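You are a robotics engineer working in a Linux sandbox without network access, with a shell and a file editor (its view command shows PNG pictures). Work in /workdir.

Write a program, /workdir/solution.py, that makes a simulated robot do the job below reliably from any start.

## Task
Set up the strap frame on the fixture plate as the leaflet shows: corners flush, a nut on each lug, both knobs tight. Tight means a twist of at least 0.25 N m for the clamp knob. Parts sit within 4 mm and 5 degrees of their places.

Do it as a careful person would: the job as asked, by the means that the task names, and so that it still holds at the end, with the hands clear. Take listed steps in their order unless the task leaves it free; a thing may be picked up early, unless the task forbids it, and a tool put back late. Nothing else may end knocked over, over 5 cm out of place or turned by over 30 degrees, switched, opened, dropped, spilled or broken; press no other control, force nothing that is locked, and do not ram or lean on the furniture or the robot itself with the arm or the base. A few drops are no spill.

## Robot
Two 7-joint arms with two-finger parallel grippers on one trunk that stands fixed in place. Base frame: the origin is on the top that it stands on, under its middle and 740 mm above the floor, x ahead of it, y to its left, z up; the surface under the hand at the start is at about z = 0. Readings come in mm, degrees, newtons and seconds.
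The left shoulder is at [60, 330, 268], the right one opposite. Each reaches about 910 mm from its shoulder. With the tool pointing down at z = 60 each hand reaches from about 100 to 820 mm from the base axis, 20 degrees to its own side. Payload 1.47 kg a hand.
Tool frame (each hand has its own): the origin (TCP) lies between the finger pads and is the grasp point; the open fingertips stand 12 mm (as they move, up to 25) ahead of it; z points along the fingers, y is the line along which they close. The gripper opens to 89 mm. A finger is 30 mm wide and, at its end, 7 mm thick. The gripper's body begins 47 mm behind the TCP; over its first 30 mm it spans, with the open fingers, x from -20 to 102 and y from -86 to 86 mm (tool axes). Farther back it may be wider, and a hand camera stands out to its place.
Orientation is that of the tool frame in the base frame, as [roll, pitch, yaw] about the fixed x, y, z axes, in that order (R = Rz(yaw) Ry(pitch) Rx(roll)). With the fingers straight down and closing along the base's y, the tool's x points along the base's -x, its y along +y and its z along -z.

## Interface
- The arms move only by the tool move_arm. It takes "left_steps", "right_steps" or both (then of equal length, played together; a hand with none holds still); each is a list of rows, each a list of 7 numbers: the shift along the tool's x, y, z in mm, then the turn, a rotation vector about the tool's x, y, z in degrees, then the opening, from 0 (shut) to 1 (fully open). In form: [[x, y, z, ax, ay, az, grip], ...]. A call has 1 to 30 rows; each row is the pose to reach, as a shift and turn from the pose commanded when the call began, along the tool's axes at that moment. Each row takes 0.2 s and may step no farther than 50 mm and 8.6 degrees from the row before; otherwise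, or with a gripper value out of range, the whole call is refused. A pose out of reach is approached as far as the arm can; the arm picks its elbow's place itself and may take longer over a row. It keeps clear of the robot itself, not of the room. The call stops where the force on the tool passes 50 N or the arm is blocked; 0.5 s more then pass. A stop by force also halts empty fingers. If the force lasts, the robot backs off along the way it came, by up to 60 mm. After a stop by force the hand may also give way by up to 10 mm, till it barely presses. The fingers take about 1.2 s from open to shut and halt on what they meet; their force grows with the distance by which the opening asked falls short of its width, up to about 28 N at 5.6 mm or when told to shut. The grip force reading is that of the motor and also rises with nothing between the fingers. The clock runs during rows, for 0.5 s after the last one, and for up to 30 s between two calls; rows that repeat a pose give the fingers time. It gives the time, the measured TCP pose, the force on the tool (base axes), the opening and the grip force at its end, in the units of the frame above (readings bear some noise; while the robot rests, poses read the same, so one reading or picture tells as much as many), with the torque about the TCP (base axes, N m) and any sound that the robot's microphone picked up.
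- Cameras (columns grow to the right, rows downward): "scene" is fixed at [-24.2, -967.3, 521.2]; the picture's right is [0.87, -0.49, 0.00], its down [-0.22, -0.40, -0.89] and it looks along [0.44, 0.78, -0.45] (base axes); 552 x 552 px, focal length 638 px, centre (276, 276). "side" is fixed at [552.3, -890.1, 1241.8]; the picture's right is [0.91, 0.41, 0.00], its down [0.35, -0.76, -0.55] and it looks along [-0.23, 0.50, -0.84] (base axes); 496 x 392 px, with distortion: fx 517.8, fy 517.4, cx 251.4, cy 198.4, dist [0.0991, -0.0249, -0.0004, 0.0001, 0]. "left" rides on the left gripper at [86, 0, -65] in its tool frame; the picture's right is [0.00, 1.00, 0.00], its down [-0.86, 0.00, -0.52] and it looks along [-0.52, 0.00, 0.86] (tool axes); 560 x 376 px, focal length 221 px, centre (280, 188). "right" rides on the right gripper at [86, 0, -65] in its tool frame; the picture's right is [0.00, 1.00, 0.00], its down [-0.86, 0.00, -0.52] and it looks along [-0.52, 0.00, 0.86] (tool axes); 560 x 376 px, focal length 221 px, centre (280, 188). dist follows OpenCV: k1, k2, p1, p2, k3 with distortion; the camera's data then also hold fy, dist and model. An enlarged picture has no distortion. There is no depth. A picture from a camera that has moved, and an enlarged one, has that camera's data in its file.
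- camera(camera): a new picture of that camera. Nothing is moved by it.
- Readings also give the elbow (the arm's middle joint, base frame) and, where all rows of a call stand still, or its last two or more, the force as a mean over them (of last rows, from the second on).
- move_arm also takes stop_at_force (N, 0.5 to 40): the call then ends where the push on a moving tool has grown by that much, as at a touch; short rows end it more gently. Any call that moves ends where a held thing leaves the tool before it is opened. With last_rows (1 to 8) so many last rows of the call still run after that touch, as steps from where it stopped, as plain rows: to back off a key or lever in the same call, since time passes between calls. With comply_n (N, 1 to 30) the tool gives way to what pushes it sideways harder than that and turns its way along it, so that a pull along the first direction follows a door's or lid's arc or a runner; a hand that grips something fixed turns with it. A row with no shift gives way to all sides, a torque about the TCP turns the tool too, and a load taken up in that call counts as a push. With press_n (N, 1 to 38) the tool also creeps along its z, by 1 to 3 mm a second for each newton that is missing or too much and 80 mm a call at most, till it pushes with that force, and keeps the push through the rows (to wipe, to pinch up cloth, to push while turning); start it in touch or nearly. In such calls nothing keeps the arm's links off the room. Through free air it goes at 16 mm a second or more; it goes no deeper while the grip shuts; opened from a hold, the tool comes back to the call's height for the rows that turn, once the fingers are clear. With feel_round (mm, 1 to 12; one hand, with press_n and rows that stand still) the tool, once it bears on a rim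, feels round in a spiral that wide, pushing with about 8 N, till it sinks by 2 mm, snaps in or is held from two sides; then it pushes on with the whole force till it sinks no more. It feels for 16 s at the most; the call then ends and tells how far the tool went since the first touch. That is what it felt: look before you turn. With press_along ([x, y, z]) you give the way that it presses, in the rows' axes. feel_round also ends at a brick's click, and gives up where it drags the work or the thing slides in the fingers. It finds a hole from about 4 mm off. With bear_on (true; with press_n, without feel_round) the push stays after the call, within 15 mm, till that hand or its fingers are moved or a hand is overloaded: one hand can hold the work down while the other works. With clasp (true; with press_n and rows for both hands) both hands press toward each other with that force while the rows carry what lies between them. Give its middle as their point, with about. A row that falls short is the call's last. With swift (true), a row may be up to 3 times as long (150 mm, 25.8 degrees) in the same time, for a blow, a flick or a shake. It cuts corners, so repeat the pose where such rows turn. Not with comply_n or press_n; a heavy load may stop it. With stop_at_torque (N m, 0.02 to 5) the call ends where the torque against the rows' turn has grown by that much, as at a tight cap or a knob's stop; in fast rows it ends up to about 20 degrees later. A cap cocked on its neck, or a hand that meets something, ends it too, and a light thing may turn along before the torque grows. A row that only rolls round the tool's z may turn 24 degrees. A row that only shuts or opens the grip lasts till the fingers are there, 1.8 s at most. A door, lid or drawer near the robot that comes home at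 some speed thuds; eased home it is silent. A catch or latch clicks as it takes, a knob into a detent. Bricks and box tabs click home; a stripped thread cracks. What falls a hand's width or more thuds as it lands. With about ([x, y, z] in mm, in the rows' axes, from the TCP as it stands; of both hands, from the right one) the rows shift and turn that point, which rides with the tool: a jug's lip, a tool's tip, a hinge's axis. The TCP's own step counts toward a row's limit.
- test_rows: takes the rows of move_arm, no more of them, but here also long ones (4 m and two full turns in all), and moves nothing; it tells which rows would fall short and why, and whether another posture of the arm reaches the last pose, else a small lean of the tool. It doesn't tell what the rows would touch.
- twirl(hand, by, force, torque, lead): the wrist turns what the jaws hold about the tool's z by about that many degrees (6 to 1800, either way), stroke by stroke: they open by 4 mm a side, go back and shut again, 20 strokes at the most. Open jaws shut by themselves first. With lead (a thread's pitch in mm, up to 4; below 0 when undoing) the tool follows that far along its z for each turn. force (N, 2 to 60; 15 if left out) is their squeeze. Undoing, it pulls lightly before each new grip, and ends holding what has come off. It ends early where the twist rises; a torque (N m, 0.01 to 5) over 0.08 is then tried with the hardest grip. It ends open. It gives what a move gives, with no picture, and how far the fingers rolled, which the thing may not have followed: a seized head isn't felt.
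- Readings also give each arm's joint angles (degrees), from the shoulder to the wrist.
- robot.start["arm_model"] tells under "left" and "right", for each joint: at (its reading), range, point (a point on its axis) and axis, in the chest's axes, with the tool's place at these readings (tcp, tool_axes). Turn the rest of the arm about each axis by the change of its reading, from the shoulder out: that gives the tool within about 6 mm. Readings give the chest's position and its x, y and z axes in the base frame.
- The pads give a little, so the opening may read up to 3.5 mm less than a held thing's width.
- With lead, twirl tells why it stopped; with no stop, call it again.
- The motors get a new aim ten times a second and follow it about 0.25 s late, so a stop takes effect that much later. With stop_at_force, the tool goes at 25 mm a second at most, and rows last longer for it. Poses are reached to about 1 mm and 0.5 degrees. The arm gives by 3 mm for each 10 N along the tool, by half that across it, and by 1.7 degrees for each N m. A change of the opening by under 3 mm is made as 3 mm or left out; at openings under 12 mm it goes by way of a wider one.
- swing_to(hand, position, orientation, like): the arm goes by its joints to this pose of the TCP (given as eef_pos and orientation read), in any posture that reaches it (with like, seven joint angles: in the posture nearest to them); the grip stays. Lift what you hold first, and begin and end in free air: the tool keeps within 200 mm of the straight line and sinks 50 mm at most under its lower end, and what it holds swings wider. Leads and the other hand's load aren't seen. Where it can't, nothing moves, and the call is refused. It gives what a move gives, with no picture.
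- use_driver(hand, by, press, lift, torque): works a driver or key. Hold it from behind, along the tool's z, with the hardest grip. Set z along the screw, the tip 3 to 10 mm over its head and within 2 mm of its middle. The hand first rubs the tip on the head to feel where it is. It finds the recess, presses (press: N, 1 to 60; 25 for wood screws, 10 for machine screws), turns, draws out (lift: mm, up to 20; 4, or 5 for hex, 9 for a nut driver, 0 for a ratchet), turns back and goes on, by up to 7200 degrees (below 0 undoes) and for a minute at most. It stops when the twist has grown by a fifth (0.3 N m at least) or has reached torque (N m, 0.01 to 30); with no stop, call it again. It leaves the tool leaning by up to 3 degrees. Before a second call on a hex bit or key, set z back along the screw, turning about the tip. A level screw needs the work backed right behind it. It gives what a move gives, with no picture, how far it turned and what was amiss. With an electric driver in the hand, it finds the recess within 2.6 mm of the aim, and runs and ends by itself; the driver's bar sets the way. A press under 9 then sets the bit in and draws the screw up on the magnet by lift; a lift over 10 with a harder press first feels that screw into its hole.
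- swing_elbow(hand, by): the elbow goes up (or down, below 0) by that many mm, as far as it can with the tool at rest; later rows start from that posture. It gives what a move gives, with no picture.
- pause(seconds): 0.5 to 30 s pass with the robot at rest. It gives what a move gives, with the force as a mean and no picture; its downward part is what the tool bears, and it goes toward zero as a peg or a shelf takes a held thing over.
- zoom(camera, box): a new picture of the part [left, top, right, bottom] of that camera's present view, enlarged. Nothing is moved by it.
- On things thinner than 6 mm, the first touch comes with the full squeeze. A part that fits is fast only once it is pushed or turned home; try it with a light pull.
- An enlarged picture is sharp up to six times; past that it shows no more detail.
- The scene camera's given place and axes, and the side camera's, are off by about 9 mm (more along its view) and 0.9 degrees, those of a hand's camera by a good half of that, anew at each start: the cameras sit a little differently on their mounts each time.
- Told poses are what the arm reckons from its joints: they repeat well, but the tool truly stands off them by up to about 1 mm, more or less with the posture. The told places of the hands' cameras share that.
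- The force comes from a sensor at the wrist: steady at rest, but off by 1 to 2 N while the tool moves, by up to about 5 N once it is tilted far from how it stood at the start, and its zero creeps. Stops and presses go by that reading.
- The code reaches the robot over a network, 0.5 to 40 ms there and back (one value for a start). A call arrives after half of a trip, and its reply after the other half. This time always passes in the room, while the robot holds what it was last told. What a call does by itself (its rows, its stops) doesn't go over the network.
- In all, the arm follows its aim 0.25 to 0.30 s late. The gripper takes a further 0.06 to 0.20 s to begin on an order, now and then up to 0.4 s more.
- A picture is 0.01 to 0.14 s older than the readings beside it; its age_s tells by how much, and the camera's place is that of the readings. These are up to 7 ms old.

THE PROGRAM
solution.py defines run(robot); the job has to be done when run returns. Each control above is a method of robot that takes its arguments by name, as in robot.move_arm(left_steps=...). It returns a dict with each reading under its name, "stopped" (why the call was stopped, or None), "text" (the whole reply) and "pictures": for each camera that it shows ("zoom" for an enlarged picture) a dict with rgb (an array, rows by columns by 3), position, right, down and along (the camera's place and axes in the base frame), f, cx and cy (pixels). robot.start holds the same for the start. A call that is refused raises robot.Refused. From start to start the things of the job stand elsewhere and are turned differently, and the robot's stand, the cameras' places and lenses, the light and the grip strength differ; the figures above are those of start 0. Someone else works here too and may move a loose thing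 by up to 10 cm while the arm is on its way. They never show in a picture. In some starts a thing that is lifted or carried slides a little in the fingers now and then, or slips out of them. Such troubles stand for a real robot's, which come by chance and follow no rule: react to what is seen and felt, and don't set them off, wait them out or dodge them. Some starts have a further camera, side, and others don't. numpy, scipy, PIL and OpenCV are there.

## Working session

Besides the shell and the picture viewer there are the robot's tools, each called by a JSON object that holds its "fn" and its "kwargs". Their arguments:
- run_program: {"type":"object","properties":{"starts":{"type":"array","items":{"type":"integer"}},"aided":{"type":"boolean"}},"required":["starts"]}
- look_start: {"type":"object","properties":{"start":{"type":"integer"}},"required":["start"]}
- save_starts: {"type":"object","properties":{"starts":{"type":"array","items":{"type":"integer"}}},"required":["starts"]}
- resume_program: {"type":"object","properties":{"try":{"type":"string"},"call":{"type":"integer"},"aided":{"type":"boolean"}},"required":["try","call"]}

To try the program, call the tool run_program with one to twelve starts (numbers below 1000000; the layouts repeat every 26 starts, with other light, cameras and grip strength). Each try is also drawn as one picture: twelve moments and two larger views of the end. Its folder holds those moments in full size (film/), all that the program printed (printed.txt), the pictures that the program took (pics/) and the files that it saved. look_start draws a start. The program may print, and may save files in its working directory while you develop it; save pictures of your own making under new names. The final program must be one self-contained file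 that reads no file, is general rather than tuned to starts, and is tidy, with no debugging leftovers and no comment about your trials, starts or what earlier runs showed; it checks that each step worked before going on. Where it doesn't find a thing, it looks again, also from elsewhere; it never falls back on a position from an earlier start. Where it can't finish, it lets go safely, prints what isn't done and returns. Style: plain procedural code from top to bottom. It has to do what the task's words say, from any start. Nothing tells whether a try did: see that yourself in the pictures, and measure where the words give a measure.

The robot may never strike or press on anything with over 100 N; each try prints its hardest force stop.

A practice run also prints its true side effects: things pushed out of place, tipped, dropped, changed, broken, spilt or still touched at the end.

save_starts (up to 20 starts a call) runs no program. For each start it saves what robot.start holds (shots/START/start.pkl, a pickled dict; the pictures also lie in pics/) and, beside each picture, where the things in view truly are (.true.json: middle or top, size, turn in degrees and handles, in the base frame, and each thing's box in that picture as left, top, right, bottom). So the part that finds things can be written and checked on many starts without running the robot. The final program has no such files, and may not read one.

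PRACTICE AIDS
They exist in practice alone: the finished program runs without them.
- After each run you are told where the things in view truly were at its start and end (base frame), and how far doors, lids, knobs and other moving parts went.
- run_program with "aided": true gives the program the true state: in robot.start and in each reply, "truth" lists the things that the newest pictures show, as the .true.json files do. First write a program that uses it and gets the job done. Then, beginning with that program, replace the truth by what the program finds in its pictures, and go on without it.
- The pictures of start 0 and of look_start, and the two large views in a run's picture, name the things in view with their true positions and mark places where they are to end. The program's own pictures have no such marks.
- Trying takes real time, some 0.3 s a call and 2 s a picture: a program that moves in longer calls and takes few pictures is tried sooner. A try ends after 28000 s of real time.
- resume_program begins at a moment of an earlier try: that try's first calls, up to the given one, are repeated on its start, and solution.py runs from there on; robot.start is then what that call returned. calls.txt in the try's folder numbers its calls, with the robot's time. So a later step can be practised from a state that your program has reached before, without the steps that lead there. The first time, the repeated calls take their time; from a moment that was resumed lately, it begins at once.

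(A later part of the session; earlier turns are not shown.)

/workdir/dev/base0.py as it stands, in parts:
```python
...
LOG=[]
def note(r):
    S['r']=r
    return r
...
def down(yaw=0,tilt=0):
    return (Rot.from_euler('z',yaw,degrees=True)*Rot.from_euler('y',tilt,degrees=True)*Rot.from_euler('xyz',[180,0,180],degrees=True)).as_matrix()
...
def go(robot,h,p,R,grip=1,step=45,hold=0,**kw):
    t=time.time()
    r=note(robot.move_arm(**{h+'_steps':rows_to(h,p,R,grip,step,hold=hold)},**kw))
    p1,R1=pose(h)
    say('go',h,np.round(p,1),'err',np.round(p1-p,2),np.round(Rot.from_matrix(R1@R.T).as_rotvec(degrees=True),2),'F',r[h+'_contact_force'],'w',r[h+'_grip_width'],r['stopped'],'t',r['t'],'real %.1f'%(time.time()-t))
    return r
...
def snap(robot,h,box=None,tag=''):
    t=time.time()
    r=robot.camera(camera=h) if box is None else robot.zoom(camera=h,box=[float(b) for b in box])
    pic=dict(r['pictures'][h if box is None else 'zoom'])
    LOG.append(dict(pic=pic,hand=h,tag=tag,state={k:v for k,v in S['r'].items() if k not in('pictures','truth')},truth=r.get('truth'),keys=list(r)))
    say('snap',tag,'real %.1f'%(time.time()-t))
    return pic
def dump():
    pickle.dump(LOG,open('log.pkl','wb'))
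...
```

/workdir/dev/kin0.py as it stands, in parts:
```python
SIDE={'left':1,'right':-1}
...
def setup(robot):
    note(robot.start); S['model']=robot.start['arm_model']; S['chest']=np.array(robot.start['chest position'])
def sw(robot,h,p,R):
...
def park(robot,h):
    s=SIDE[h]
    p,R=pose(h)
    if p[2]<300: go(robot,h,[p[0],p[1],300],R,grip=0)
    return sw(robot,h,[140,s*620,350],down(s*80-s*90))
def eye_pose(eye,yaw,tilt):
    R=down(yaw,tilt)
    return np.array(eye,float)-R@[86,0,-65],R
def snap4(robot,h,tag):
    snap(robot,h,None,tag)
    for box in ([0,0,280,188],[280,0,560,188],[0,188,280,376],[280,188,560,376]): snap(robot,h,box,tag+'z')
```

View /workdir/m1.png

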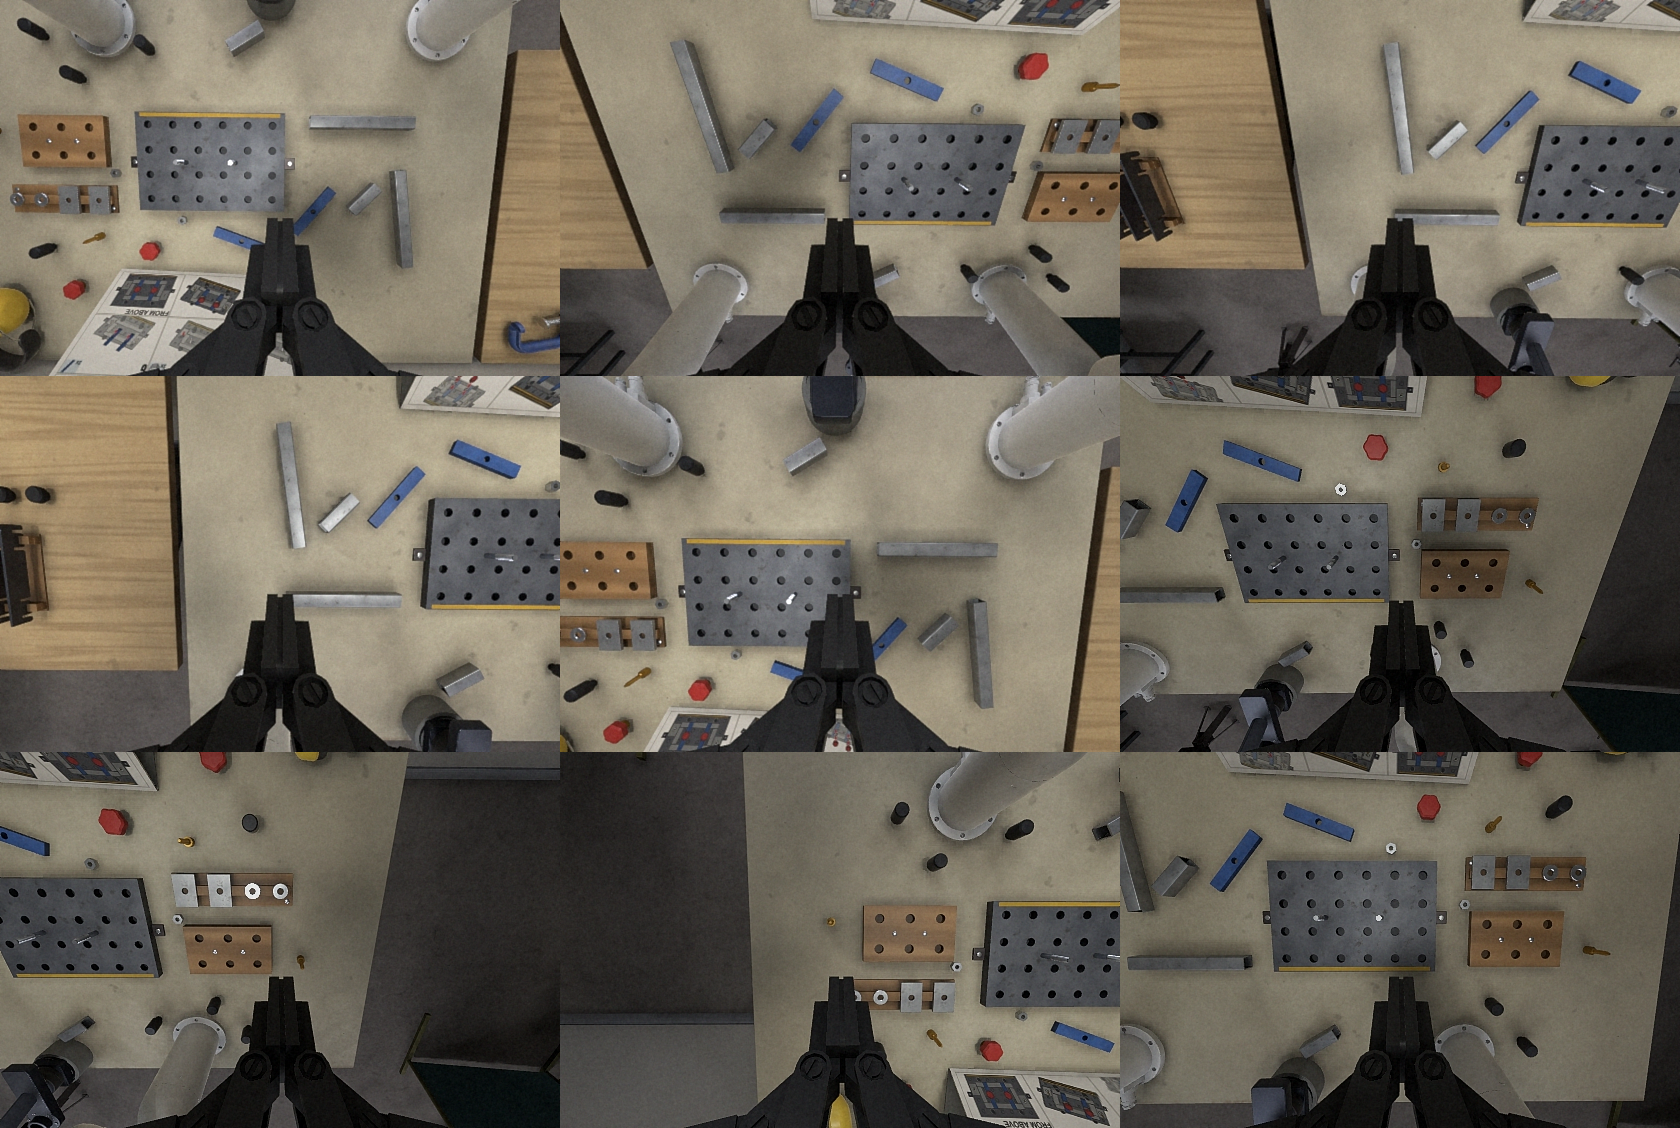

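```bash
cd /workdir; cat > dev/vis.py <<'E'
import numpy as np, cv2
from scipy.spatial import ConvexHull
from scipy.spatial.transform import Rotation
from scipy.optimize import least_squares

def turn(rotvec):
    return Rotation.from_rotvec(rotvec, degrees=True).as_matrix()

def pose(place=(0, 0, 0), axes=np.eye(3)):
    T = np.eye(4)
    T[:3, :3], T[:3, 3] = axes, place
    return T

def flat(x, y, z=0, yaw=0):
    return pose((x, y, z), turn((0, 0, yaw)))

def apply(T, points):
    return np.asarray(points) @ T[:3, :3].T + T[:3, 3]

def nudged(T, twist):
    return pose(T[:3, 3] + twist[:3], turn(twist[3:]) @ T[:3, :3])

def yaw_of(T):
    return np.degrees(np.arctan2(T[1, 0], T[0, 0]))

inv = np.linalg.inv
norm = np.linalg.norm

def box(x, y, z):
    return np.array([(a, b, c) for a in x for b in y for c in z], float)

def lathe(*profile, sides=40, at=(0, 0)):
    a = np.arange(sides) * 2 * np.pi / sides
    return np.array([(at[0] + r * c, at[1] + r * s, z) for r, z in profile for c, s in zip(np.cos(a), np.sin(a))])

def shape(pieces, holes=(), step=2.0):
    edges, hulls = [], []
    for piece in pieces:
        hull = ConvexHull(piece)
        hulls.append(np.unique(hull.equations.round(5), axis=0))
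        for i, neighbours in enumerate(hull.neighbors):
            for k, j in enumerate(neighbours):
                n1, n2 = hull.equations[i, :3], hull.equations[j, :3]
                if j > i and n1 @ n2 < 0.9999:
                    a, b = piece[np.delete(hull.simplices[i], k)]
                    count = max(1, round(norm(b - a) / step))
                    edges += [(a + (b - a) * (m + 0.5) / count, (b - a) / count, n1, n2) for m in range(count)]
    for x, y, z, radius, up in holes:
        count = max(16, round(2 * np.pi * radius / step))
        for a in np.arange(count) * 2 * np.pi / count:
            c, s = np.cos(a), np.sin(a)
            edges.append(((x + radius * c, y + radius * s, z), np.array([-s, c, 0]) * 2 * np.pi * radius / count,
                          (0, 0, up), (0, 0, up)))
    point, along, n1, n2 = np.array(edges, float).transpose(1, 0, 2)
    cos = (n1 * n2).sum(1)
    return dict(pieces=pieces, hulls=hulls, point=point, along=along, n1=n1, n2=n2,
                crease=np.where(cos > 0.99999, 1, np.where(cos < 0.6, 0.5, 0)))

def hidden(points, eye, hulls):
    out = np.zeros(len(points), bool)
    for planes in hulls:
        height = points @ planes[:, :3].T + planes[:, 3] + 0.15
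        rate = (eye - points) @ planes[:, :3].T + 1e-9
        t = -height / rate
        enter = np.where(rate < 0, t, -np.inf).max(1)
        leave = np.where(rate > 0, t, np.inf).min(1)
        out |= (enter < leave) & (leave > 0) & (enter < 1)
    return out

def pixels(view, points):
    local = apply(inv(view['eye']), points)
    return view['centre'] + view['f'] * local[..., :2] / np.maximum(local[..., 2:], 1)

def outline(view, model, T, others=()):
    eye = apply(inv(T), view['eye'][:3, 3])
    ray = eye - model['point']
    front1, front2 = (ray * model['n1']).sum(1) > 0, (ray * model['n2']).sum(1) > 0
    weight = np.where(front1 != front2, 1.0, model['crease'] * front1)
    keep = np.flatnonzero(weight)
    keep = keep[~hidden(model['point'][keep], eye, model['hulls'])]
    points = apply(T, model['point'][keep])
    uv = pixels(view, points)
    seen = (uv > 4).all(1) & (uv < np.array(view['rgb'].shape[1::-1]) - 4).all(1)
    for other, U in others:
        seen &= ~hidden(apply(inv(U), points), apply(inv(U), view['eye'][:3, 3]), other['hulls'])
    if 'fingers' in view:
        at = np.clip(uv.astype(int), 0, np.array(view['rgb'].shape[1::-1]) - 1)
        seen &= ~view['fingers'][at[:, 1], at[:, 0]]
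    keep, points, uv = keep[seen], points[seen], uv[seen]
    tangent = pixels(view, points + model['along'][keep] @ T[:3, :3].T * 0.01) * 100 - uv * 100
    length = norm(tangent, axis=1) + 1e-6
    return points, uv, tangent / length[:, None], weight[keep] * length

def edge_profiles(view, uv, tangent, step, reach):
    level = int(np.clip(np.log2(step) + 0.5, 0, 3))
    if level not in view['levels']:
        view['levels'][level] = cv2.GaussianBlur(view['rgb'].astype(np.float32), (0, 0), 0.7 * 2 ** level)
    normal = tangent[:, ::-1] * (-1, 1)
    across = np.arange(-reach - 1, reach + 2) * step
    total = 0
    for slide in (-1.2, 0, 1.2):
        at = uv[:, None] - 0.5 + normal[:, None] * across[:, None] + tangent[:, None] * slide * step
        total = total + cv2.remap(view['levels'][level], at.astype(np.float32), None, cv2.INTER_LINEAR,
                                  borderMode=cv2.BORDER_REPLICATE) / 3
    slope = total[:, 2:] - total[:, :-2]
    grey = slope.mean(2, keepdims=True)
    strength = np.sqrt(grey[..., 0] ** 2 + 3 * ((slope - grey) ** 2).mean(2))
    return strength / (total.mean((1, 2))[:, None] + 25), normal

CLOUD = np.random.default_rng(0).uniform(-1, 1, (1500, 6))
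CLOUD[0] = 0

def fit(views, model, T, spread, others=(), axes=np.eye(3), rounds=4, most=350, start=1.0):
    spread = np.array(spread, float)
    basis = np.kron(np.eye(2), axes) * spread
    moved = np.zeros(6)
    score = 0
    for turn_no in range(rounds + 3):
        scale = start * 0.5 ** turn_no
        rows, strengths, weights = [], [], []
        for view in views:
            points, uv, tangent, weight = outline(view, model, T, others)
            if len(points) < 6:
                continue
            pick = slice(None, None, len(points) // most + 1)
            points, uv, tangent, weight = points[pick], uv[pick], tangent[pick], weight[pick] * pick.step
            normal = tangent[:, ::-1] * (-1, 1)
            shifts = basis[:3].T[:, None] + np.cross(np.radians(basis[3:].T)[:, None], points - T[:3, 3])
            J = ((pixels(view, points + 0.001 * shifts) - uv) * normal).sum(2).T * 1000
            searching = turn_no < rounds
            reach = 10 if searching else 4
            step = max(1, np.percentile(norm(J, axis=1), 90) * scale / 7) if searching else 1
            strengths.append(edge_profiles(view, uv, tangent, step, reach)[0])
            rows.append(J / step)
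            weights.append(weight / weight.mean() * min(1, weight.mean() / step / 2))
        if not rows:
            return T, 0, 1
        J, strength, weight = np.vstack(rows), np.vstack(strengths), np.concatenate(weights)
        index = np.arange(len(J))
        if searching:
            response = strength / (strength + 0.12) * weight[:, None]
            response[:, [0, -1]] = np.median(response, axis=1)[:, None]
            tries = CLOUD * scale
            at = np.clip(np.rint(tries @ J.T).astype(int) + reach, 0, 2 * reach)
            gain = response[index, at].sum(1) / weight.sum() - 0.01 * ((tries + moved) ** 2 * (spread > 0)).sum(1)
            change = tries[gain.argmax()]
        else:
            near = strength * np.exp(-0.5 * (np.arange(-reach, reach + 1) / 2.0) ** 2)
            near[:, 1:-1] *= (strength[:, 1:-1] >= strength[:, :-2]) & (strength[:, 1:-1] >= strength[:, 2:])
            best = near[:, 1:-1].argmax(1) + 1
            a, b, c = (strength[index, best + k] for k in (-1, 0, 1))
            offset = best - reach + np.clip(0.5 * (a - c) / np.minimum(a - 2 * b + c, -1e-6), -0.5, 0.5)
            trust = (near[index, best] > 0) * b ** 2 / (b ** 2 + 0.06 ** 2)
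            change = np.zeros(6)
            for _ in range(5):
                w = weight * trust / (1 + ((offset - J @ change) / 0.9) ** 2) ** 2
                change = np.linalg.solve(J.T @ (J * w[:, None]) + 4 * np.eye(6), J.T @ (w * offset) - 4 * moved)
            score = (w.sum() / weight.sum())
            rms = np.sqrt((w * (offset - J @ change) ** 2).sum() / (w.sum() + 1e-9))
        change = change * (spread > 0)
        moved += change
        T = nudged(T, basis @ change)
    return T, score, rms

MOUNT = pose((86, 0, -65), np.array([(0, 1, 0), (-0.8563, 0, -0.5165), (-0.5165, 0, 0.8563)]).T)
MOUNT[:3, :3] = Rotation.from_matrix(MOUNT[:3, :3]).as_matrix()

def make_view(pic, fix=np.eye(4)):
    axes = Rotation.from_matrix(np.array([pic['right'], pic['down'], pic['along']]).T).as_matrix()
    told = pose(pic['position'], axes)
    return dict(rgb=pic['rgb'], told=told, eye=told @ fix, f=pic['f'], centre=np.array([pic['cx'], pic['cy']]), levels={})

def draw(view, model, T, img=None, colour=(255, 0, 255), k=2, others=()):
    if img is None: img = cv2.resize(view['rgb'], None, fx=k, fy=k, interpolation=cv2.INTER_CUBIC)
    for u, v in outline(view, model, T, others)[1]:
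        cv2.circle(img, (int((u*k-.5) * 16), int((v*k-.5) * 16)), 10, colour, -1, cv2.LINE_AA, 4)
    return img
E
cat > dev/t_cal.py <<'E'
import sys,pickle,time; sys.path.insert(0,'dev')
from vis import *
from PIL import Image
HOLES=[(x,y) for x in(-75,-25,25,75) for y in(-125,-75,-25,25,75,125)]
def plate_model(r=8.5): return shape([box((-1000,1000),(-1000,1000),(-100,0))],[(x,y,0,r,1) for x,y in HOLES],step=3)
def holes_only(r):
    m=shape([box((-100,100),(-150,150),(-15,0))],[(x,y,0,r,1) for x,y in HOLES],step=3)
    k=m['crease']==1
    return {a:(b[k] if a not in('pieces','hulls') else b) for a,b in m.items()}
def solve_fix(seen,z0=None):
    # seen: (told camera pose, plate pose found with it)
    marks=box((-75,75),(-125,125),(0,))
    def res(v):
        fix=pose(v[:3],turn(v[3:6])); P=flat(v[6],v[7],v[8],v[9])
        r=[(apply(t@fix@inv(t)@T,marks)-apply(P,marks)).ravel() for t,T in seen]
        return np.concatenate(r+([[(v[8]-z0)*5]] if z0 is not None else []))
    T=seen[0][1]
    s=least_squares(res,[0,0,0,0,0,0,T[0,3],T[1,3],T[2,3],yaw_of(T)])
    return s
def calib(L,h,r=8.5,z0=None,verbose=False):
    m=holes_only(r); seen=[]
    c=L[0]['plate']
    for l in L:
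        if l['hand']==h and l['tag']=='cal':
            v=make_view(l['pic'])
            v['fingers']=np.zeros((376,560),np.uint8); cv2.fillPoly(v['fingers'],[np.array([(250,200),(310,200),(335,285),(440,376),(120,376),(225,285)])],1); v['fingers']=v['fingers']>0
            T,s,rms=fit([v],m,flat(c[0],c[1],15),(12,12,6,1,1,1.5),rounds=4)
            T,s,rms=fit([v],m,T,(2,2,3,1,1,1),rounds=1,most=1000)
            if verbose: print(h,np.round(T[:3,3],2),np.round(Rotation.from_matrix(T[:3,:3]).as_rotvec(degrees=True),2),round(s,2),round(rms,2))
            seen.append((v['told'],T))
    s=solve_fix(seen,z0)
    return pose(s.x[:3],turn(s.x[3:6])),s
if __name__=='__main__':
    L=pickle.load(open(sys.argv[1]+'/log.pkl','rb'))
    np.set_printoptions(suppress=True,linewidth=160)
    for r in (8,8.25,8.5,9):
        for h in('left','right'):
            t=time.time();fix,s=calib(L,h,r,verbose=True)
            print(r,h,np.round(s.x,2),'rms',np.sqrt((s.fun**2).mean()).round(2),round(time.time()-t,1))
E
python3 dev/t_cal.py runs/008_start0
```

```text
left [ 328.5  -119.18   26.15] [-0.11  0.12 -0.63] 0.87 0.22
left [ 329.15 -125.61   24.72] [-0.11  0.16 -0.62] 0.83 0.26
left [ 333.96 -121.45   26.22] [-0.06 -0.15 -0.63] 0.87 0.22
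left [ 332.84 -115.14   24.47] [ 0.03 -0.28 -0.62] 0.81 0.28
8 left [  -0.6     1.36    7.67   -0.13    0.18   -0.69  330.96 -120.41   18.89    0.07] rms 0.13 0.2
right [ 332.2  -115.89   17.73] [-0.19 -0.55 -0.15] 0.95 0.12
right [ 328.63 -117.35   19.18] [ 0.53 -0.08 -0.39] 0.91 0.18
right [ 330.24 -121.44   18.16] [ 0.23  0.6  -0.21] 0.96 0.11
right [ 333.88 -119.75   19.44] [-0.47  0.16 -0.41] 0.9 0.17
8 right [  -1.83   -3.05   -0.8    -0.05    0.63   -0.04  331.27 -118.65   18.41   -0.04] rms 0.11 0.2
left [ 328.53 -119.24   25.72] [-0.08  0.15 -0.64] 0.61 0.44
left [ 329.2  -125.58   24.24] [-0.14  0.16 -0.65] 0.57 0.47
left [ 333.9  -121.44   25.76] [-0.08 -0.19 -0.64] 0.62 0.42
left [ 332.75 -115.21   23.91] [ 0.03 -0.31 -0.64] 0.53 0.5
8.25 left [  -0.54    1.23    7.6    -0.16    0.17   -0.69  330.95 -120.43   18.45    0.05] rms 0.13 0.2
right [ 332.23 -115.89   17.55] [-0.25 -0.43 -0.15] 0.73 0.35
right [ 328.48 -117.37   18.93] [ 0.53 -0.11 -0.37] 0.68 0.39
right [ 330.23 -121.44   18.  ] [ 0.23  0.54 -0.2 ] 0.76 0.32
right [ 334.02 -119.73   19.17] [-0.49  0.23 -0.41] 0.68 0.39
8.25 right [  -1.47   -3.17   -1.17   -0.1     0.51    0.2   331.27 -118.6    18.53   -0.3 ] rms 0.09 0.2
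left [ 328.84 -119.3    25.15] [-0.03  0.37 -0.66] 0.46 0.52
left [ 329.25 -125.38   23.43] [-0.08  0.11 -0.67] 0.42 0.57
left [ 333.71 -121.35   25.05] [-0.13 -0.27 -0.65] 0.47 0.52
left [ 332.37 -115.66   23.49] [ 0.22 -0.58 -0.63] 0.4 0.58
8.5 left [  -0.53    0.63    7.19   -0.27    0.19   -0.88  330.9  -120.52   18.11    0.22] rms 0.2 0.2
right [ 332.44 -115.92   16.83] [-0.31 -0.22 -0.1 ] 0.5 0.51
right [ 328.02 -117.26   18.37] [ 0.51 -0.24 -0.37] 0.5 0.51
right [ 330.21 -121.57   17.23] [ 0.27  0.56 -0.16] 0.53 0.49
right [ 334.46 -119.76   18.66] [-0.52  0.39 -0.39] 0.49 0.5
8.5 right [  -1.     -3.42   -2.24   -0.2     0.37    0.51  331.31 -118.55   18.9    -0.6 ] rms 0.14 0.2
left [ 329.04 -120.     24.35] [ 0.3   0.55 -0.54] 0.32 0.57
left [ 328.63 -124.67   22.3 ] [ 0.07 -0.57 -0.5 ] 0.28 0.63
left [ 334.84 -120.39   25.77] [-0.09 -0.08 -0.79] 0.32 0.54
left [ 332.62 -116.53   22.44] [ 0.46 -0.12 -0.49] 0.26 0.66
9 left [   0.91    1.45    5.49   -0.18   -0.33    0.97  331.16 -120.2    19.31   -1.58] rms 0.82 0.2
right [ 333.1  -116.22   15.81] [-0.25  0.39 -0.08] 0.33 0.57
right [ 328.57 -116.04   18.01] [ 0.03 -0.02 -0.53] 0.33 0.57
right [ 330.63 -121.91   16.17] [ 0.29  0.88 -0.03] 0.33 0.61
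right [ 335.16 -120.32   18.11] [-0.23  0.75 -0.35] 0.33 0.58
9 right [  -0.4    -3.51   -3.06   -0.24    0.37   -0.11  331.89 -118.62   18.92   -0.02] rms 0.6 0.2
```

```bash
cd /workdir; cat > dev/collect.py <<'E'
def zoom_at(robot,h,pt,size,tag):
    p,R=pose(h); eye=p+R@[86,0,-65]; C=R@np.array([(0,1,0),(-0.8563,0,-0.5165),(-0.5165,0,0.8563)]).T
    l=C.T@(np.array(pt)-eye); u,v=280+220.6*l[0]/l[2],188+220.6*l[1]/l[2]
    hh=min(188,max(31.4,220.6*size/l[2]/2)); w=hh*560/376
    u=np.clip(u,w,560-w);v=np.clip(v,hh,376-hh)
    snap(robot,h,[u-w,v-hh,u+w,v+hh],tag); LOG[-1]['at']=np.array(pt,float)
def run(robot):
    setup(robot)
    truth=robot.start['truth']
    w=[t['centre'] for t in truth if t['name']=='thick washer'][0]
    c=np.array([w[0]-80,w[1]+352,18.])
    rows=[[0,0,-25,0,0,0,0],[0,0,-50,0,0,0,0]]+[[0,0,-50,0,0,0,0]]*4
    r=note(robot.move_arm(left_steps=rows,right_steps=rows))
    park(robot,'right')
    for h in ('left','right'):
        s=SIDE[h]
        if h=='left':
            sw(robot,h,*eye_pose([330,20,480],0,25)); snap(robot,h,None,'first')
        az=np.degrees(np.arctan2(c[1]-s*330,c[0]-60))
        for dy,tilt,z in ((40,25,200),(130,0,190),(220,20,210),(310,0,190)):
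            R=down(az+dy,tilt); al=R@[-0.45,0,0.89]
            if sw(robot,h,*eye_pose(c-al*z/-al[2],az+dy,tilt)):
                snap(robot,h,None,'cal')
        for x,y,yaw in ((300,200,0),(300,480,0),(440,440,180),(400,180,180)):
            eye=np.array([x,c[1]+s*y,400])
            d=eye[:2]-[60,s*330]
            if np.linalg.norm(d)<280: eye[:2]=[60,s*330]+d/np.linalg.norm(d)*280
            az=np.degrees(np.arctan2(d[1],d[0]))
            if abs(yaw-az)<35: yaw=az-35*np.sign(az)
            if sw(robot,h,*eye_pose(eye,yaw,25)): snap4(robot,h,'survey')
        if CLOSE:
            for name,pt,size in CLOSE[h]:
                pt=np.array(pt,float)
                az=np.degrees(np.arctan2(pt[1]-s*330,pt[0]-60))
                for dy,tilt,dist in ((50,25,170),(140,0,190),(290,-20,200)):
                    R=down(az+dy,tilt); al=R@[-0.55,0,0.83]
                    if sw(robot,h,*eye_pose(pt-al*dist*(1.2 if size>150 else 1),az+dy,tilt)): zoom_at(robot,h,pt,size,name)
        park(robot,h)
    if CLOSE:
        sw(robot,'left',[330,50,150],down(90)); 
        for g in (1,0.35):
          for yaw in (90,180):
            sw(robot,'left',[330,50,150],down(yaw)); go(robot,'left',[330,50,150],down(yaw),grip=g,hold=5)
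            sw(robot,'right',[330,-250,190],down(90,-59)); 
            snap(robot,'right',[100,30,460,272],'gripper')
        park(robot,'left')
    for l in LOG: l['truth']=None
    LOG[0]['truth']=truth; LOG[0]['plate']=c
    dump()
E
(cat dev/base0.py dev/kin0.py; echo "CLOSE=dict(left=[('short',(403,197,13),90),('bar',(432,92,5),130),('long',(248,184,13),200),('stud',(331,-70,45),80)],right=[('stop',(518,-474,21),60),('loc',(269,-565,24),60),('nut',(455,-188,5),35),('lug',(411,-414,18),80),('washer',(411,-500,18),100),('knob',(525,-255,12),80),('rack',(275,-410,10),190)])"; cat dev/collect.py) > solution.py
python3 - <<'E'
import sys,pickle; sys.path.insert(0,'/workdir/dev')
from vis import *
L=pickle.load(open('/workdir/runs/008_start0/log.pkl','rb'))
v=make_view([l for l in L if l['tag']=='survey'][4]['pic'])
d=v['eye'][:3,:3]@[(255-280)/220.6,(71-188)/220.6,1]; print(v['eye'][:3,3]+d*(22-v['eye'][2,3])/d[2])
E
```

```text
[ 518.30169918 -248.54192711   22.        ]
```

```bash
cd /workdir; sed -i 's/(525,-255,12)/(519,-249,12)/' solution.py
```

```text
(no output)
```

{"fn": "run_program", "kwargs": {"starts": [0], "aided": true}}

```text
start 0: the program ran to its end; ended at 286 s after 220 calls; force stops 0; side effects: none; picture: runs/009_start0/film.png
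truly, at the start (base frame, mm): stop pin middle [518.0, -474.0, 21.0], turned 152.0 degrees; stop pin middle [166.0, -380.0, 21.0], turned 32.0 degrees; stop pin middle [111.0, -239.0, 21.0], turned -64.0 degrees; stop pin middle [85.0, -447.0, 21.0], turned -146.0 degrees; locating pin middle [269.0, -565.0, 24.0], turned -17.0 degrees; strap lug middle [411.0, -352.0, 18.0], turned -90.0 degrees; weld nut middle [355.0, -325.0, 5.0], turned 120.0 degrees; long frame tube middle [248.0, 184.0, 13.0], turned -90.0 degrees; short frame tube middle [403.0, 197.0, 13.0], turned 45.0 degrees; clamp bar middle [432.0, 92.0, 5.0], turned 50.0 degrees; thick washer middle [411.0, -472.0, 18.0], turned -90.0 degrees; locating pin middle [492.0, -366.0, 24.0], turned -65.0 degrees; strap lug middle [411.0, -414.0, 18.0], turned -90.0 degrees; weld nut middle [455.0, -188.0, 5.0], turned -83.0 degrees; long frame tube middle [446.0, 280.0, 13.0], turned -172.0 degrees; short frame tube middle [91.0, -49.0, 13.0], turned -149.0 degrees
truly, at the end (base frame, mm): stop pin middle [518.0, -474.0, 21.0], turned 152.0 degrees; stop pin middle [166.0, -380.0, 21.0], turned 32.0 degrees; stop pin middle [111.0, -239.0, 21.0], turned -64.0 degrees; stop pin middle [85.0, -447.0, 21.0], turned -146.0 degrees; locating pin middle [269.0, -565.0, 24.0], turned -17.0 degrees; strap lug middle [411.0, -352.0, 18.0], turned -90.0 degrees; weld nut middle [355.0, -325.0, 5.0], turned 120.0 degrees; long frame tube middle [248.0, 184.0, 13.0], turned -90.0 degrees; short frame tube middle [403.0, 197.0, 13.0], turned 45.0 degrees; clamp bar middle [432.0, 92.0, 5.0], turned 50.0 degrees; thick washer middle [411.0, -472.0, 18.0], turned -90.0 degrees; locating pin middle [492.0, -366.0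, 24.0], turned -65.0 degrees; strap lug middle [411.0, -414.0, 18.0], turned -90.0 degrees; weld nut middle [455.0, -188.0, 5.0], turned -83.0 degrees; long frame tube middle [446.0, 280.0, 13.0], turned -172.0 degrees; short frame tube middle [91.0, -49.0, 13.0], turned -149.0 degrees
```

```bash
cd /workdir; d=$(ls -d runs/* | tail -1); echo $d; grep refused $d/say.txt | cut -c1-200; python3 - <<E
import pickle,numpy as np,cv2
from PIL import Image
L=pickle.load(open('$d/log.pkl','rb'))
ims=[l['pic']['rgb'] for l in L if 'at' in l]
print([l['tag'] for l in L if 'at' in l])
ims=[cv2.resize(i[:,60:500],None,fx=.63,fy=.63,interpolation=cv2.INTER_AREA) for i in ims]
while len(ims)%6: ims.append(ims[0]*0)
M=np.vstack([np.hstack(ims[i:i+6]) for i in range(0,len(ims),6)])
Image.fromarray(M).save('m1.png')
ims=[l['pic']['rgb'] for l in L if l['tag']=='gripper']
Image.fromarray(np.vstack([np.hstack(ims[:2]),np.hstack(ims[2:])])).save('m2.png')
E
```

```text
runs/009_start0
['short', 'short', 'short', 'bar', 'bar', 'bar', 'long', 'long', 'long', 'stud', 'stud', 'stud', 'stop', 'stop', 'stop', 'loc', 'loc', 'loc', 'nut', 'nut', 'nut', 'lug', 'lug', 'lug', 'washer', 'washer', 'washer', 'knob', 'knob', 'knob', 'rack', 'rack', 'rack']
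```

View /workdir/m1.png

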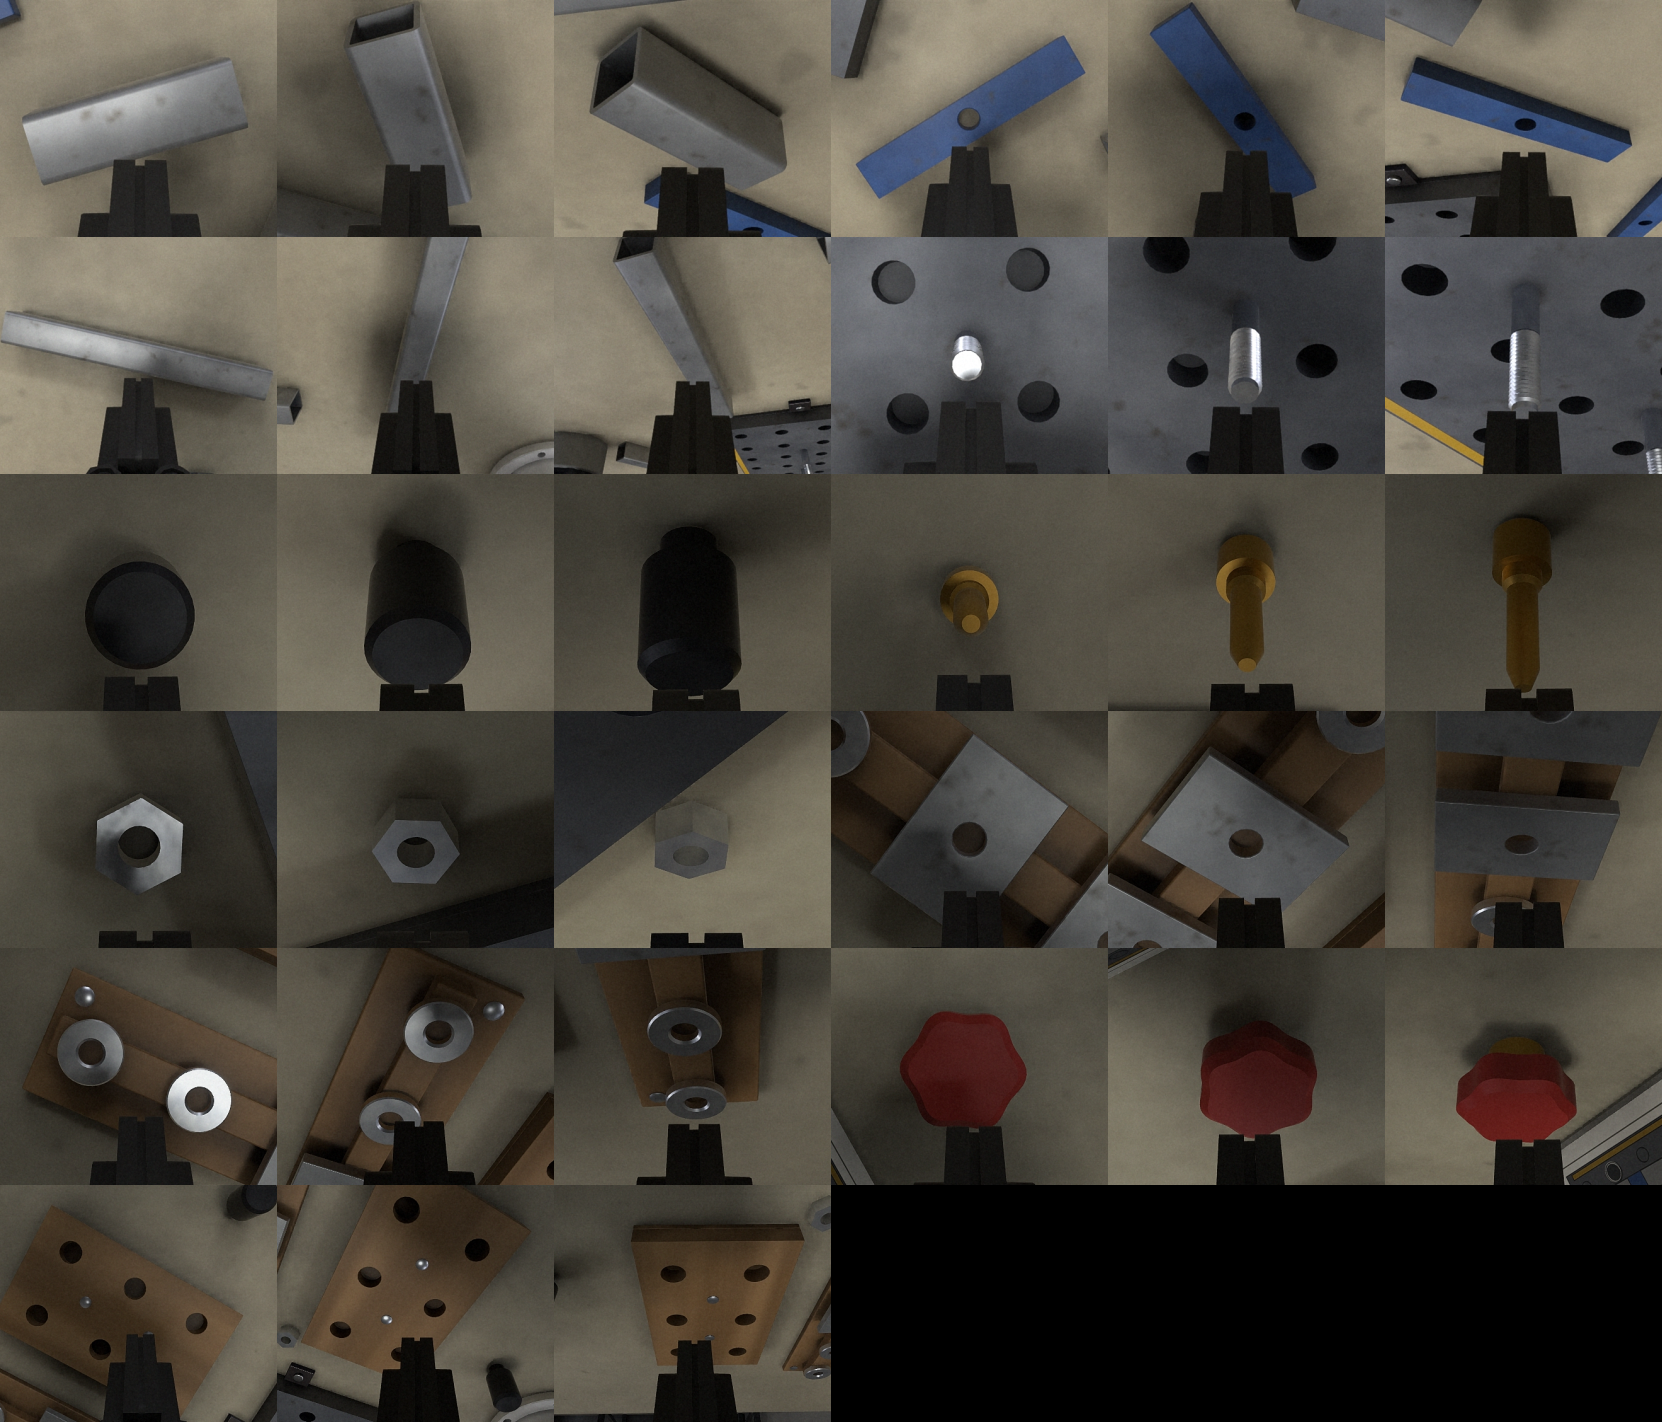

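View /workdir/m2.png

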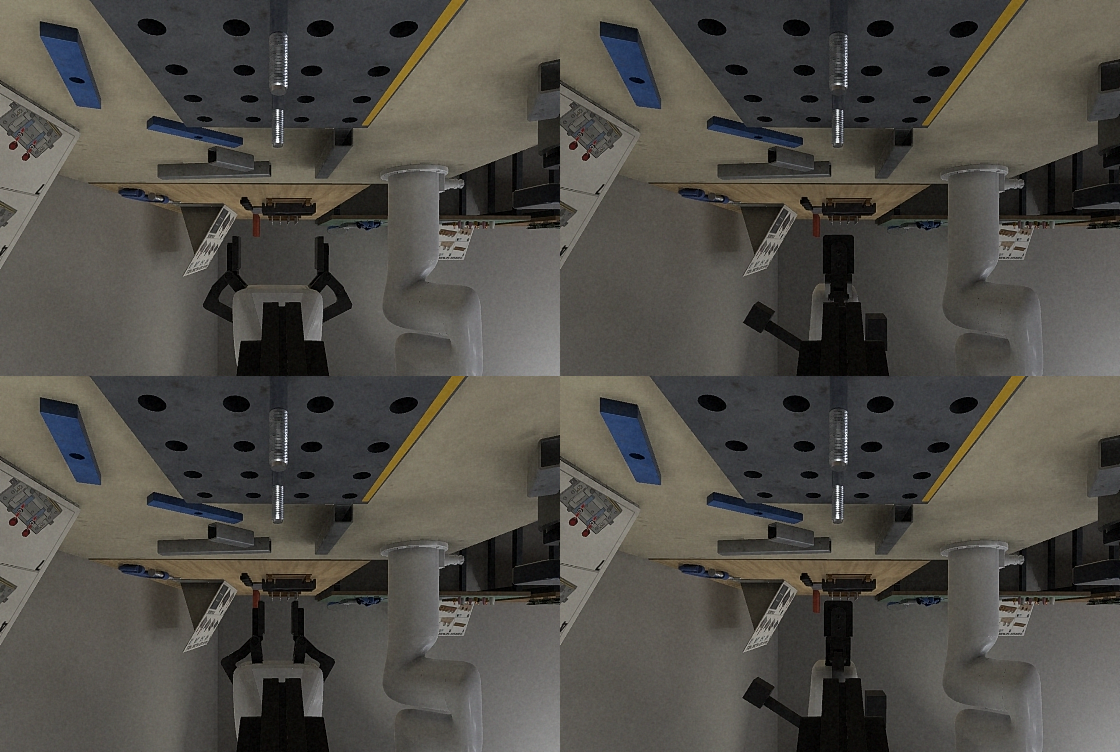

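```bash
cd /workdir; cat > dev/t_geo.py <<'E'
import sys,pickle,time; sys.path.insert(0,'dev')
from vis import *
from t_cal import calib
from PIL import Image
from scipy.optimize import minimize
np.set_printoptions(suppress=True,linewidth=160,precision=2)
L=pickle.load(open('runs/009_start0/log.pkl','rb'))
FIX={}
for h in('left','right'):
    FIX[h],s=calib(L,h,8); print(h,s.x)
def views(tag):
    out=[]
    for l in L:
        if l['tag']==tag:
            v=make_view(l['pic'],FIX[l['hand']]); v['at']=l['at']
            poly=np.array([(258,212),(302,212),(335,285),(440,376),(120,376),(225,285)],float)
            m=np.zeros((376,560),np.uint8); cv2.fillPoly(m,[((poly-[280,188])/220.6*v['f']+v['centre']).astype(np.int32)],1); v['fingers']=m>0
            out.append(v)
    return out
def tube(l,w,r):
    pts=[(sx*(w/2-r)+sx*r*np.cos(a),y,w/2+sz*(w/2-r)+sz*r*np.sin(a)) for sx in(-1,1) for sz in(-1,1) for a in np.linspace(0,np.pi/2,4) for y in(-l/2,l/2)]
    return shape([np.array(pts)])
def knob(R,r,z0,z1,c,rh):
    a=np.radians([k*60+d for k in range(6) for d in(-9,-4,0,4,9)]); rr=np.tile([R-r,R-r*.2,R,R-r*.2,R-r],6)
    P=[(q*np.cos(b),q*np.sin(b),z) for dz,z in((0,z0),(0,z1-c),(c,z1)) for b,q in zip(a,rr-dz)]
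    return shape([np.array(P),lathe((rh,0),(rh,z0))])
G=dict(
 short=(lambda l,w,r:tube(l,w,r),[72,25,2.5],45),
 long=(lambda l,w,r:tube(l,w,r),[208,25,2.5],0),
 bar=(lambda l,w,t,r:shape([box((-w/2,w/2),(-l/2,l/2),(0,t))],[(0,0,t,r,1)]),[124,22,10,6],50),
 stop=(lambda rs,zs,R,zc,H,c,cb:shape([lathe((rs-cb,0),(rs,cb),(rs,zs)),lathe((R-zc,zs),(R,zs+zc),(R,H-c),(R-c,H))],step=1.5),[7.8,12,12.5,1,42,2,1],0),
 loc=(lambda R,zs,r,zt,H,rt,rc,c:shape([lathe((R-1,0),(R,1),(R,zs-c),(R-c,zs)),lathe((rc,zs),(r,zs+1.5)),lathe((r,zs),(r,zt),(rt,H))],step=1),[7.8,12,4,42,48,2,5.5,1],0),
 nut=(lambda R,H,r:shape([lathe((R,0),(R,H),sides=6)],[(0,0,H,r,1)],step=1),[9.8,9,4.6],7),
 lug=(lambda a,b,t,r:shape([box((-a/2,a/2),(-b/2,b/2),(0,t))],[(0,0,t,r,1)]),[58,40,6,5],0),
 washer=(lambda R,t,r:shape([lathe((R,0),(R,t))],[(0,0,t,r,1)],step=1),[14,5,6],0),
 knob=(knob,[20,1,10,22,2,9],0),
 stud=(lambda r,H,c:shape([lathe((r,0),(r,H-c),(r-c,H))],step=1),[5,55,1],0),
 rack=(lambda a,b,t,r,dx,dy:shape([box((-a/2,a/2),(-b/2,b/2),(0,t))],[(x*dx,y*dy,t,r,1) for x in(-1,1) for y in(-1,0,1)],step=3),[104,170,15,8.5,28,56],0),
)
def value(V,m,T):
    tot=0;n=0
    for v in V:
        p,uv,t,w=outline(v,m,T)
        s=edge_profiles(v,uv,t,SC,0)[0][:,0]
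        tot+=(w*np.sqrt(s/(s+.3))).sum();n+=w.sum()
    return tot/n
ims=[]
for tag in sys.argv[1:]:
    f,p,yaw=G[tag]; p=np.array(p,float); V=views(tag); at=V[0]['at'].copy()
    z=dict(lug=15,washer=15,stud=18.5).get(tag,0)
    if tag=='washer': at[1]=-472
    m=f(*p); sym=tag in('stop','loc','washer','stud')
    T=max((fit(V,m,flat(at[0],at[1],z,yaw+d),(6,6,1.5,0,0,0 if sym else 10)) for d in((0,20,40) if tag in('knob','nut') else (0,))),key=lambda r:r[1])[0]
    for SC,d in((4,.6),(2,.3),(1,.15),(1,.06)):
        for rep in range(2):
            for i in range(len(p)):
                c=[]
                for k in(0,-1,1,-2,2):
                    q=p.copy();q[i]+=k*d*(3 if p[i]>50 and SC>1 else 1)
                    if q[i]>0.05: c.append((value(V,f(*q),T),q))
                p=max(c,key=lambda x:x[0])[1]
            m=f(*p)
            T2,s,rms=fit(V,m,T,(1,1,.15 if SC>1 else .3,0,0,0 if sym else 1),rounds=1); T=T2
    print(tag,p,T[:3,3],round(yaw_of(T),1),round(s,2),round(rms,2))
    for v in V:
        v=dict(v); v['rgb']=np.clip((v['rgb']/255.)**.7*255*1.2,0,255).astype(np.uint8)
        ims.append(cv2.resize(draw(v,m,T)[:,120:1000],None,fx=.315,fy=.315,interpolation=cv2.INTER_AREA))
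while len(ims)%6: ims.append(ims[0]*0)
Image.fromarray(np.vstack([np.hstack(ims[i:i+6]) for i in range(0,len(ims),6)])).save('m1.png')
E
time python3 dev/t_geo.py short long bar stop loc nut lug washer knob stud rack
```

```text
left [  -0.45    1.36    7.26   -0.14    0.17   -0.62  331.07 -120.36   19.36   -0.  ]
right [  -1.71   -3.12   -0.41   -0.06    0.59    0.03  331.17 -118.63   17.96   -0.12]
short [72.54 25.    2.74] [403.94 196.97   1.21] 45.3 0.57 0.33
long [210.28  24.61   0.1 ] [248.45 183.68  -0.62] -0.0 0.5 0.31
bar [123.85  22.     9.4    5.61] [432.79  92.26   1.65] 49.9 0.63 0.38
stop [ 7.47 12.12 12.44  1.06 42.24  1.82  2.89] [ 517.53 -472.9    -1.89] 0.0 0.42 0.44
loc [ 7.89 13.92  4.12 38.52 46.83  2.06  5.35  0.43] [ 269.39 -563.67    0.61] 0.0 0.37 0.5
nut [9.86 8.94 4.15] [ 455.03 -186.73    0.29] 67.6 0.48 0.43
lug [57.73 39.7   5.46  5.69] [ 411.17 -412.63   15.48] -0.1 0.53 0.44
washer [13.94  4.01  5.34] [ 411.05 -470.75   15.56] 0.0 0.44 0.46
knob [19.28  1.42  7.69 23.47  2.78  8.97] [ 518.43 -250.22    1.09] 30.7 0.25 0.5
stud [ 4.85 50.2   1.75] [331.   -70.33  18.  ] 0.0 0.4 0.45
rack [ 94.79 170.09  15.42   8.29  28.06  53.54] [ 274.48 -418.5     0.52] 0.0 0.21 0.45
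real	0m25.721s
user	0m35.013s
sys	0m0.336s
```

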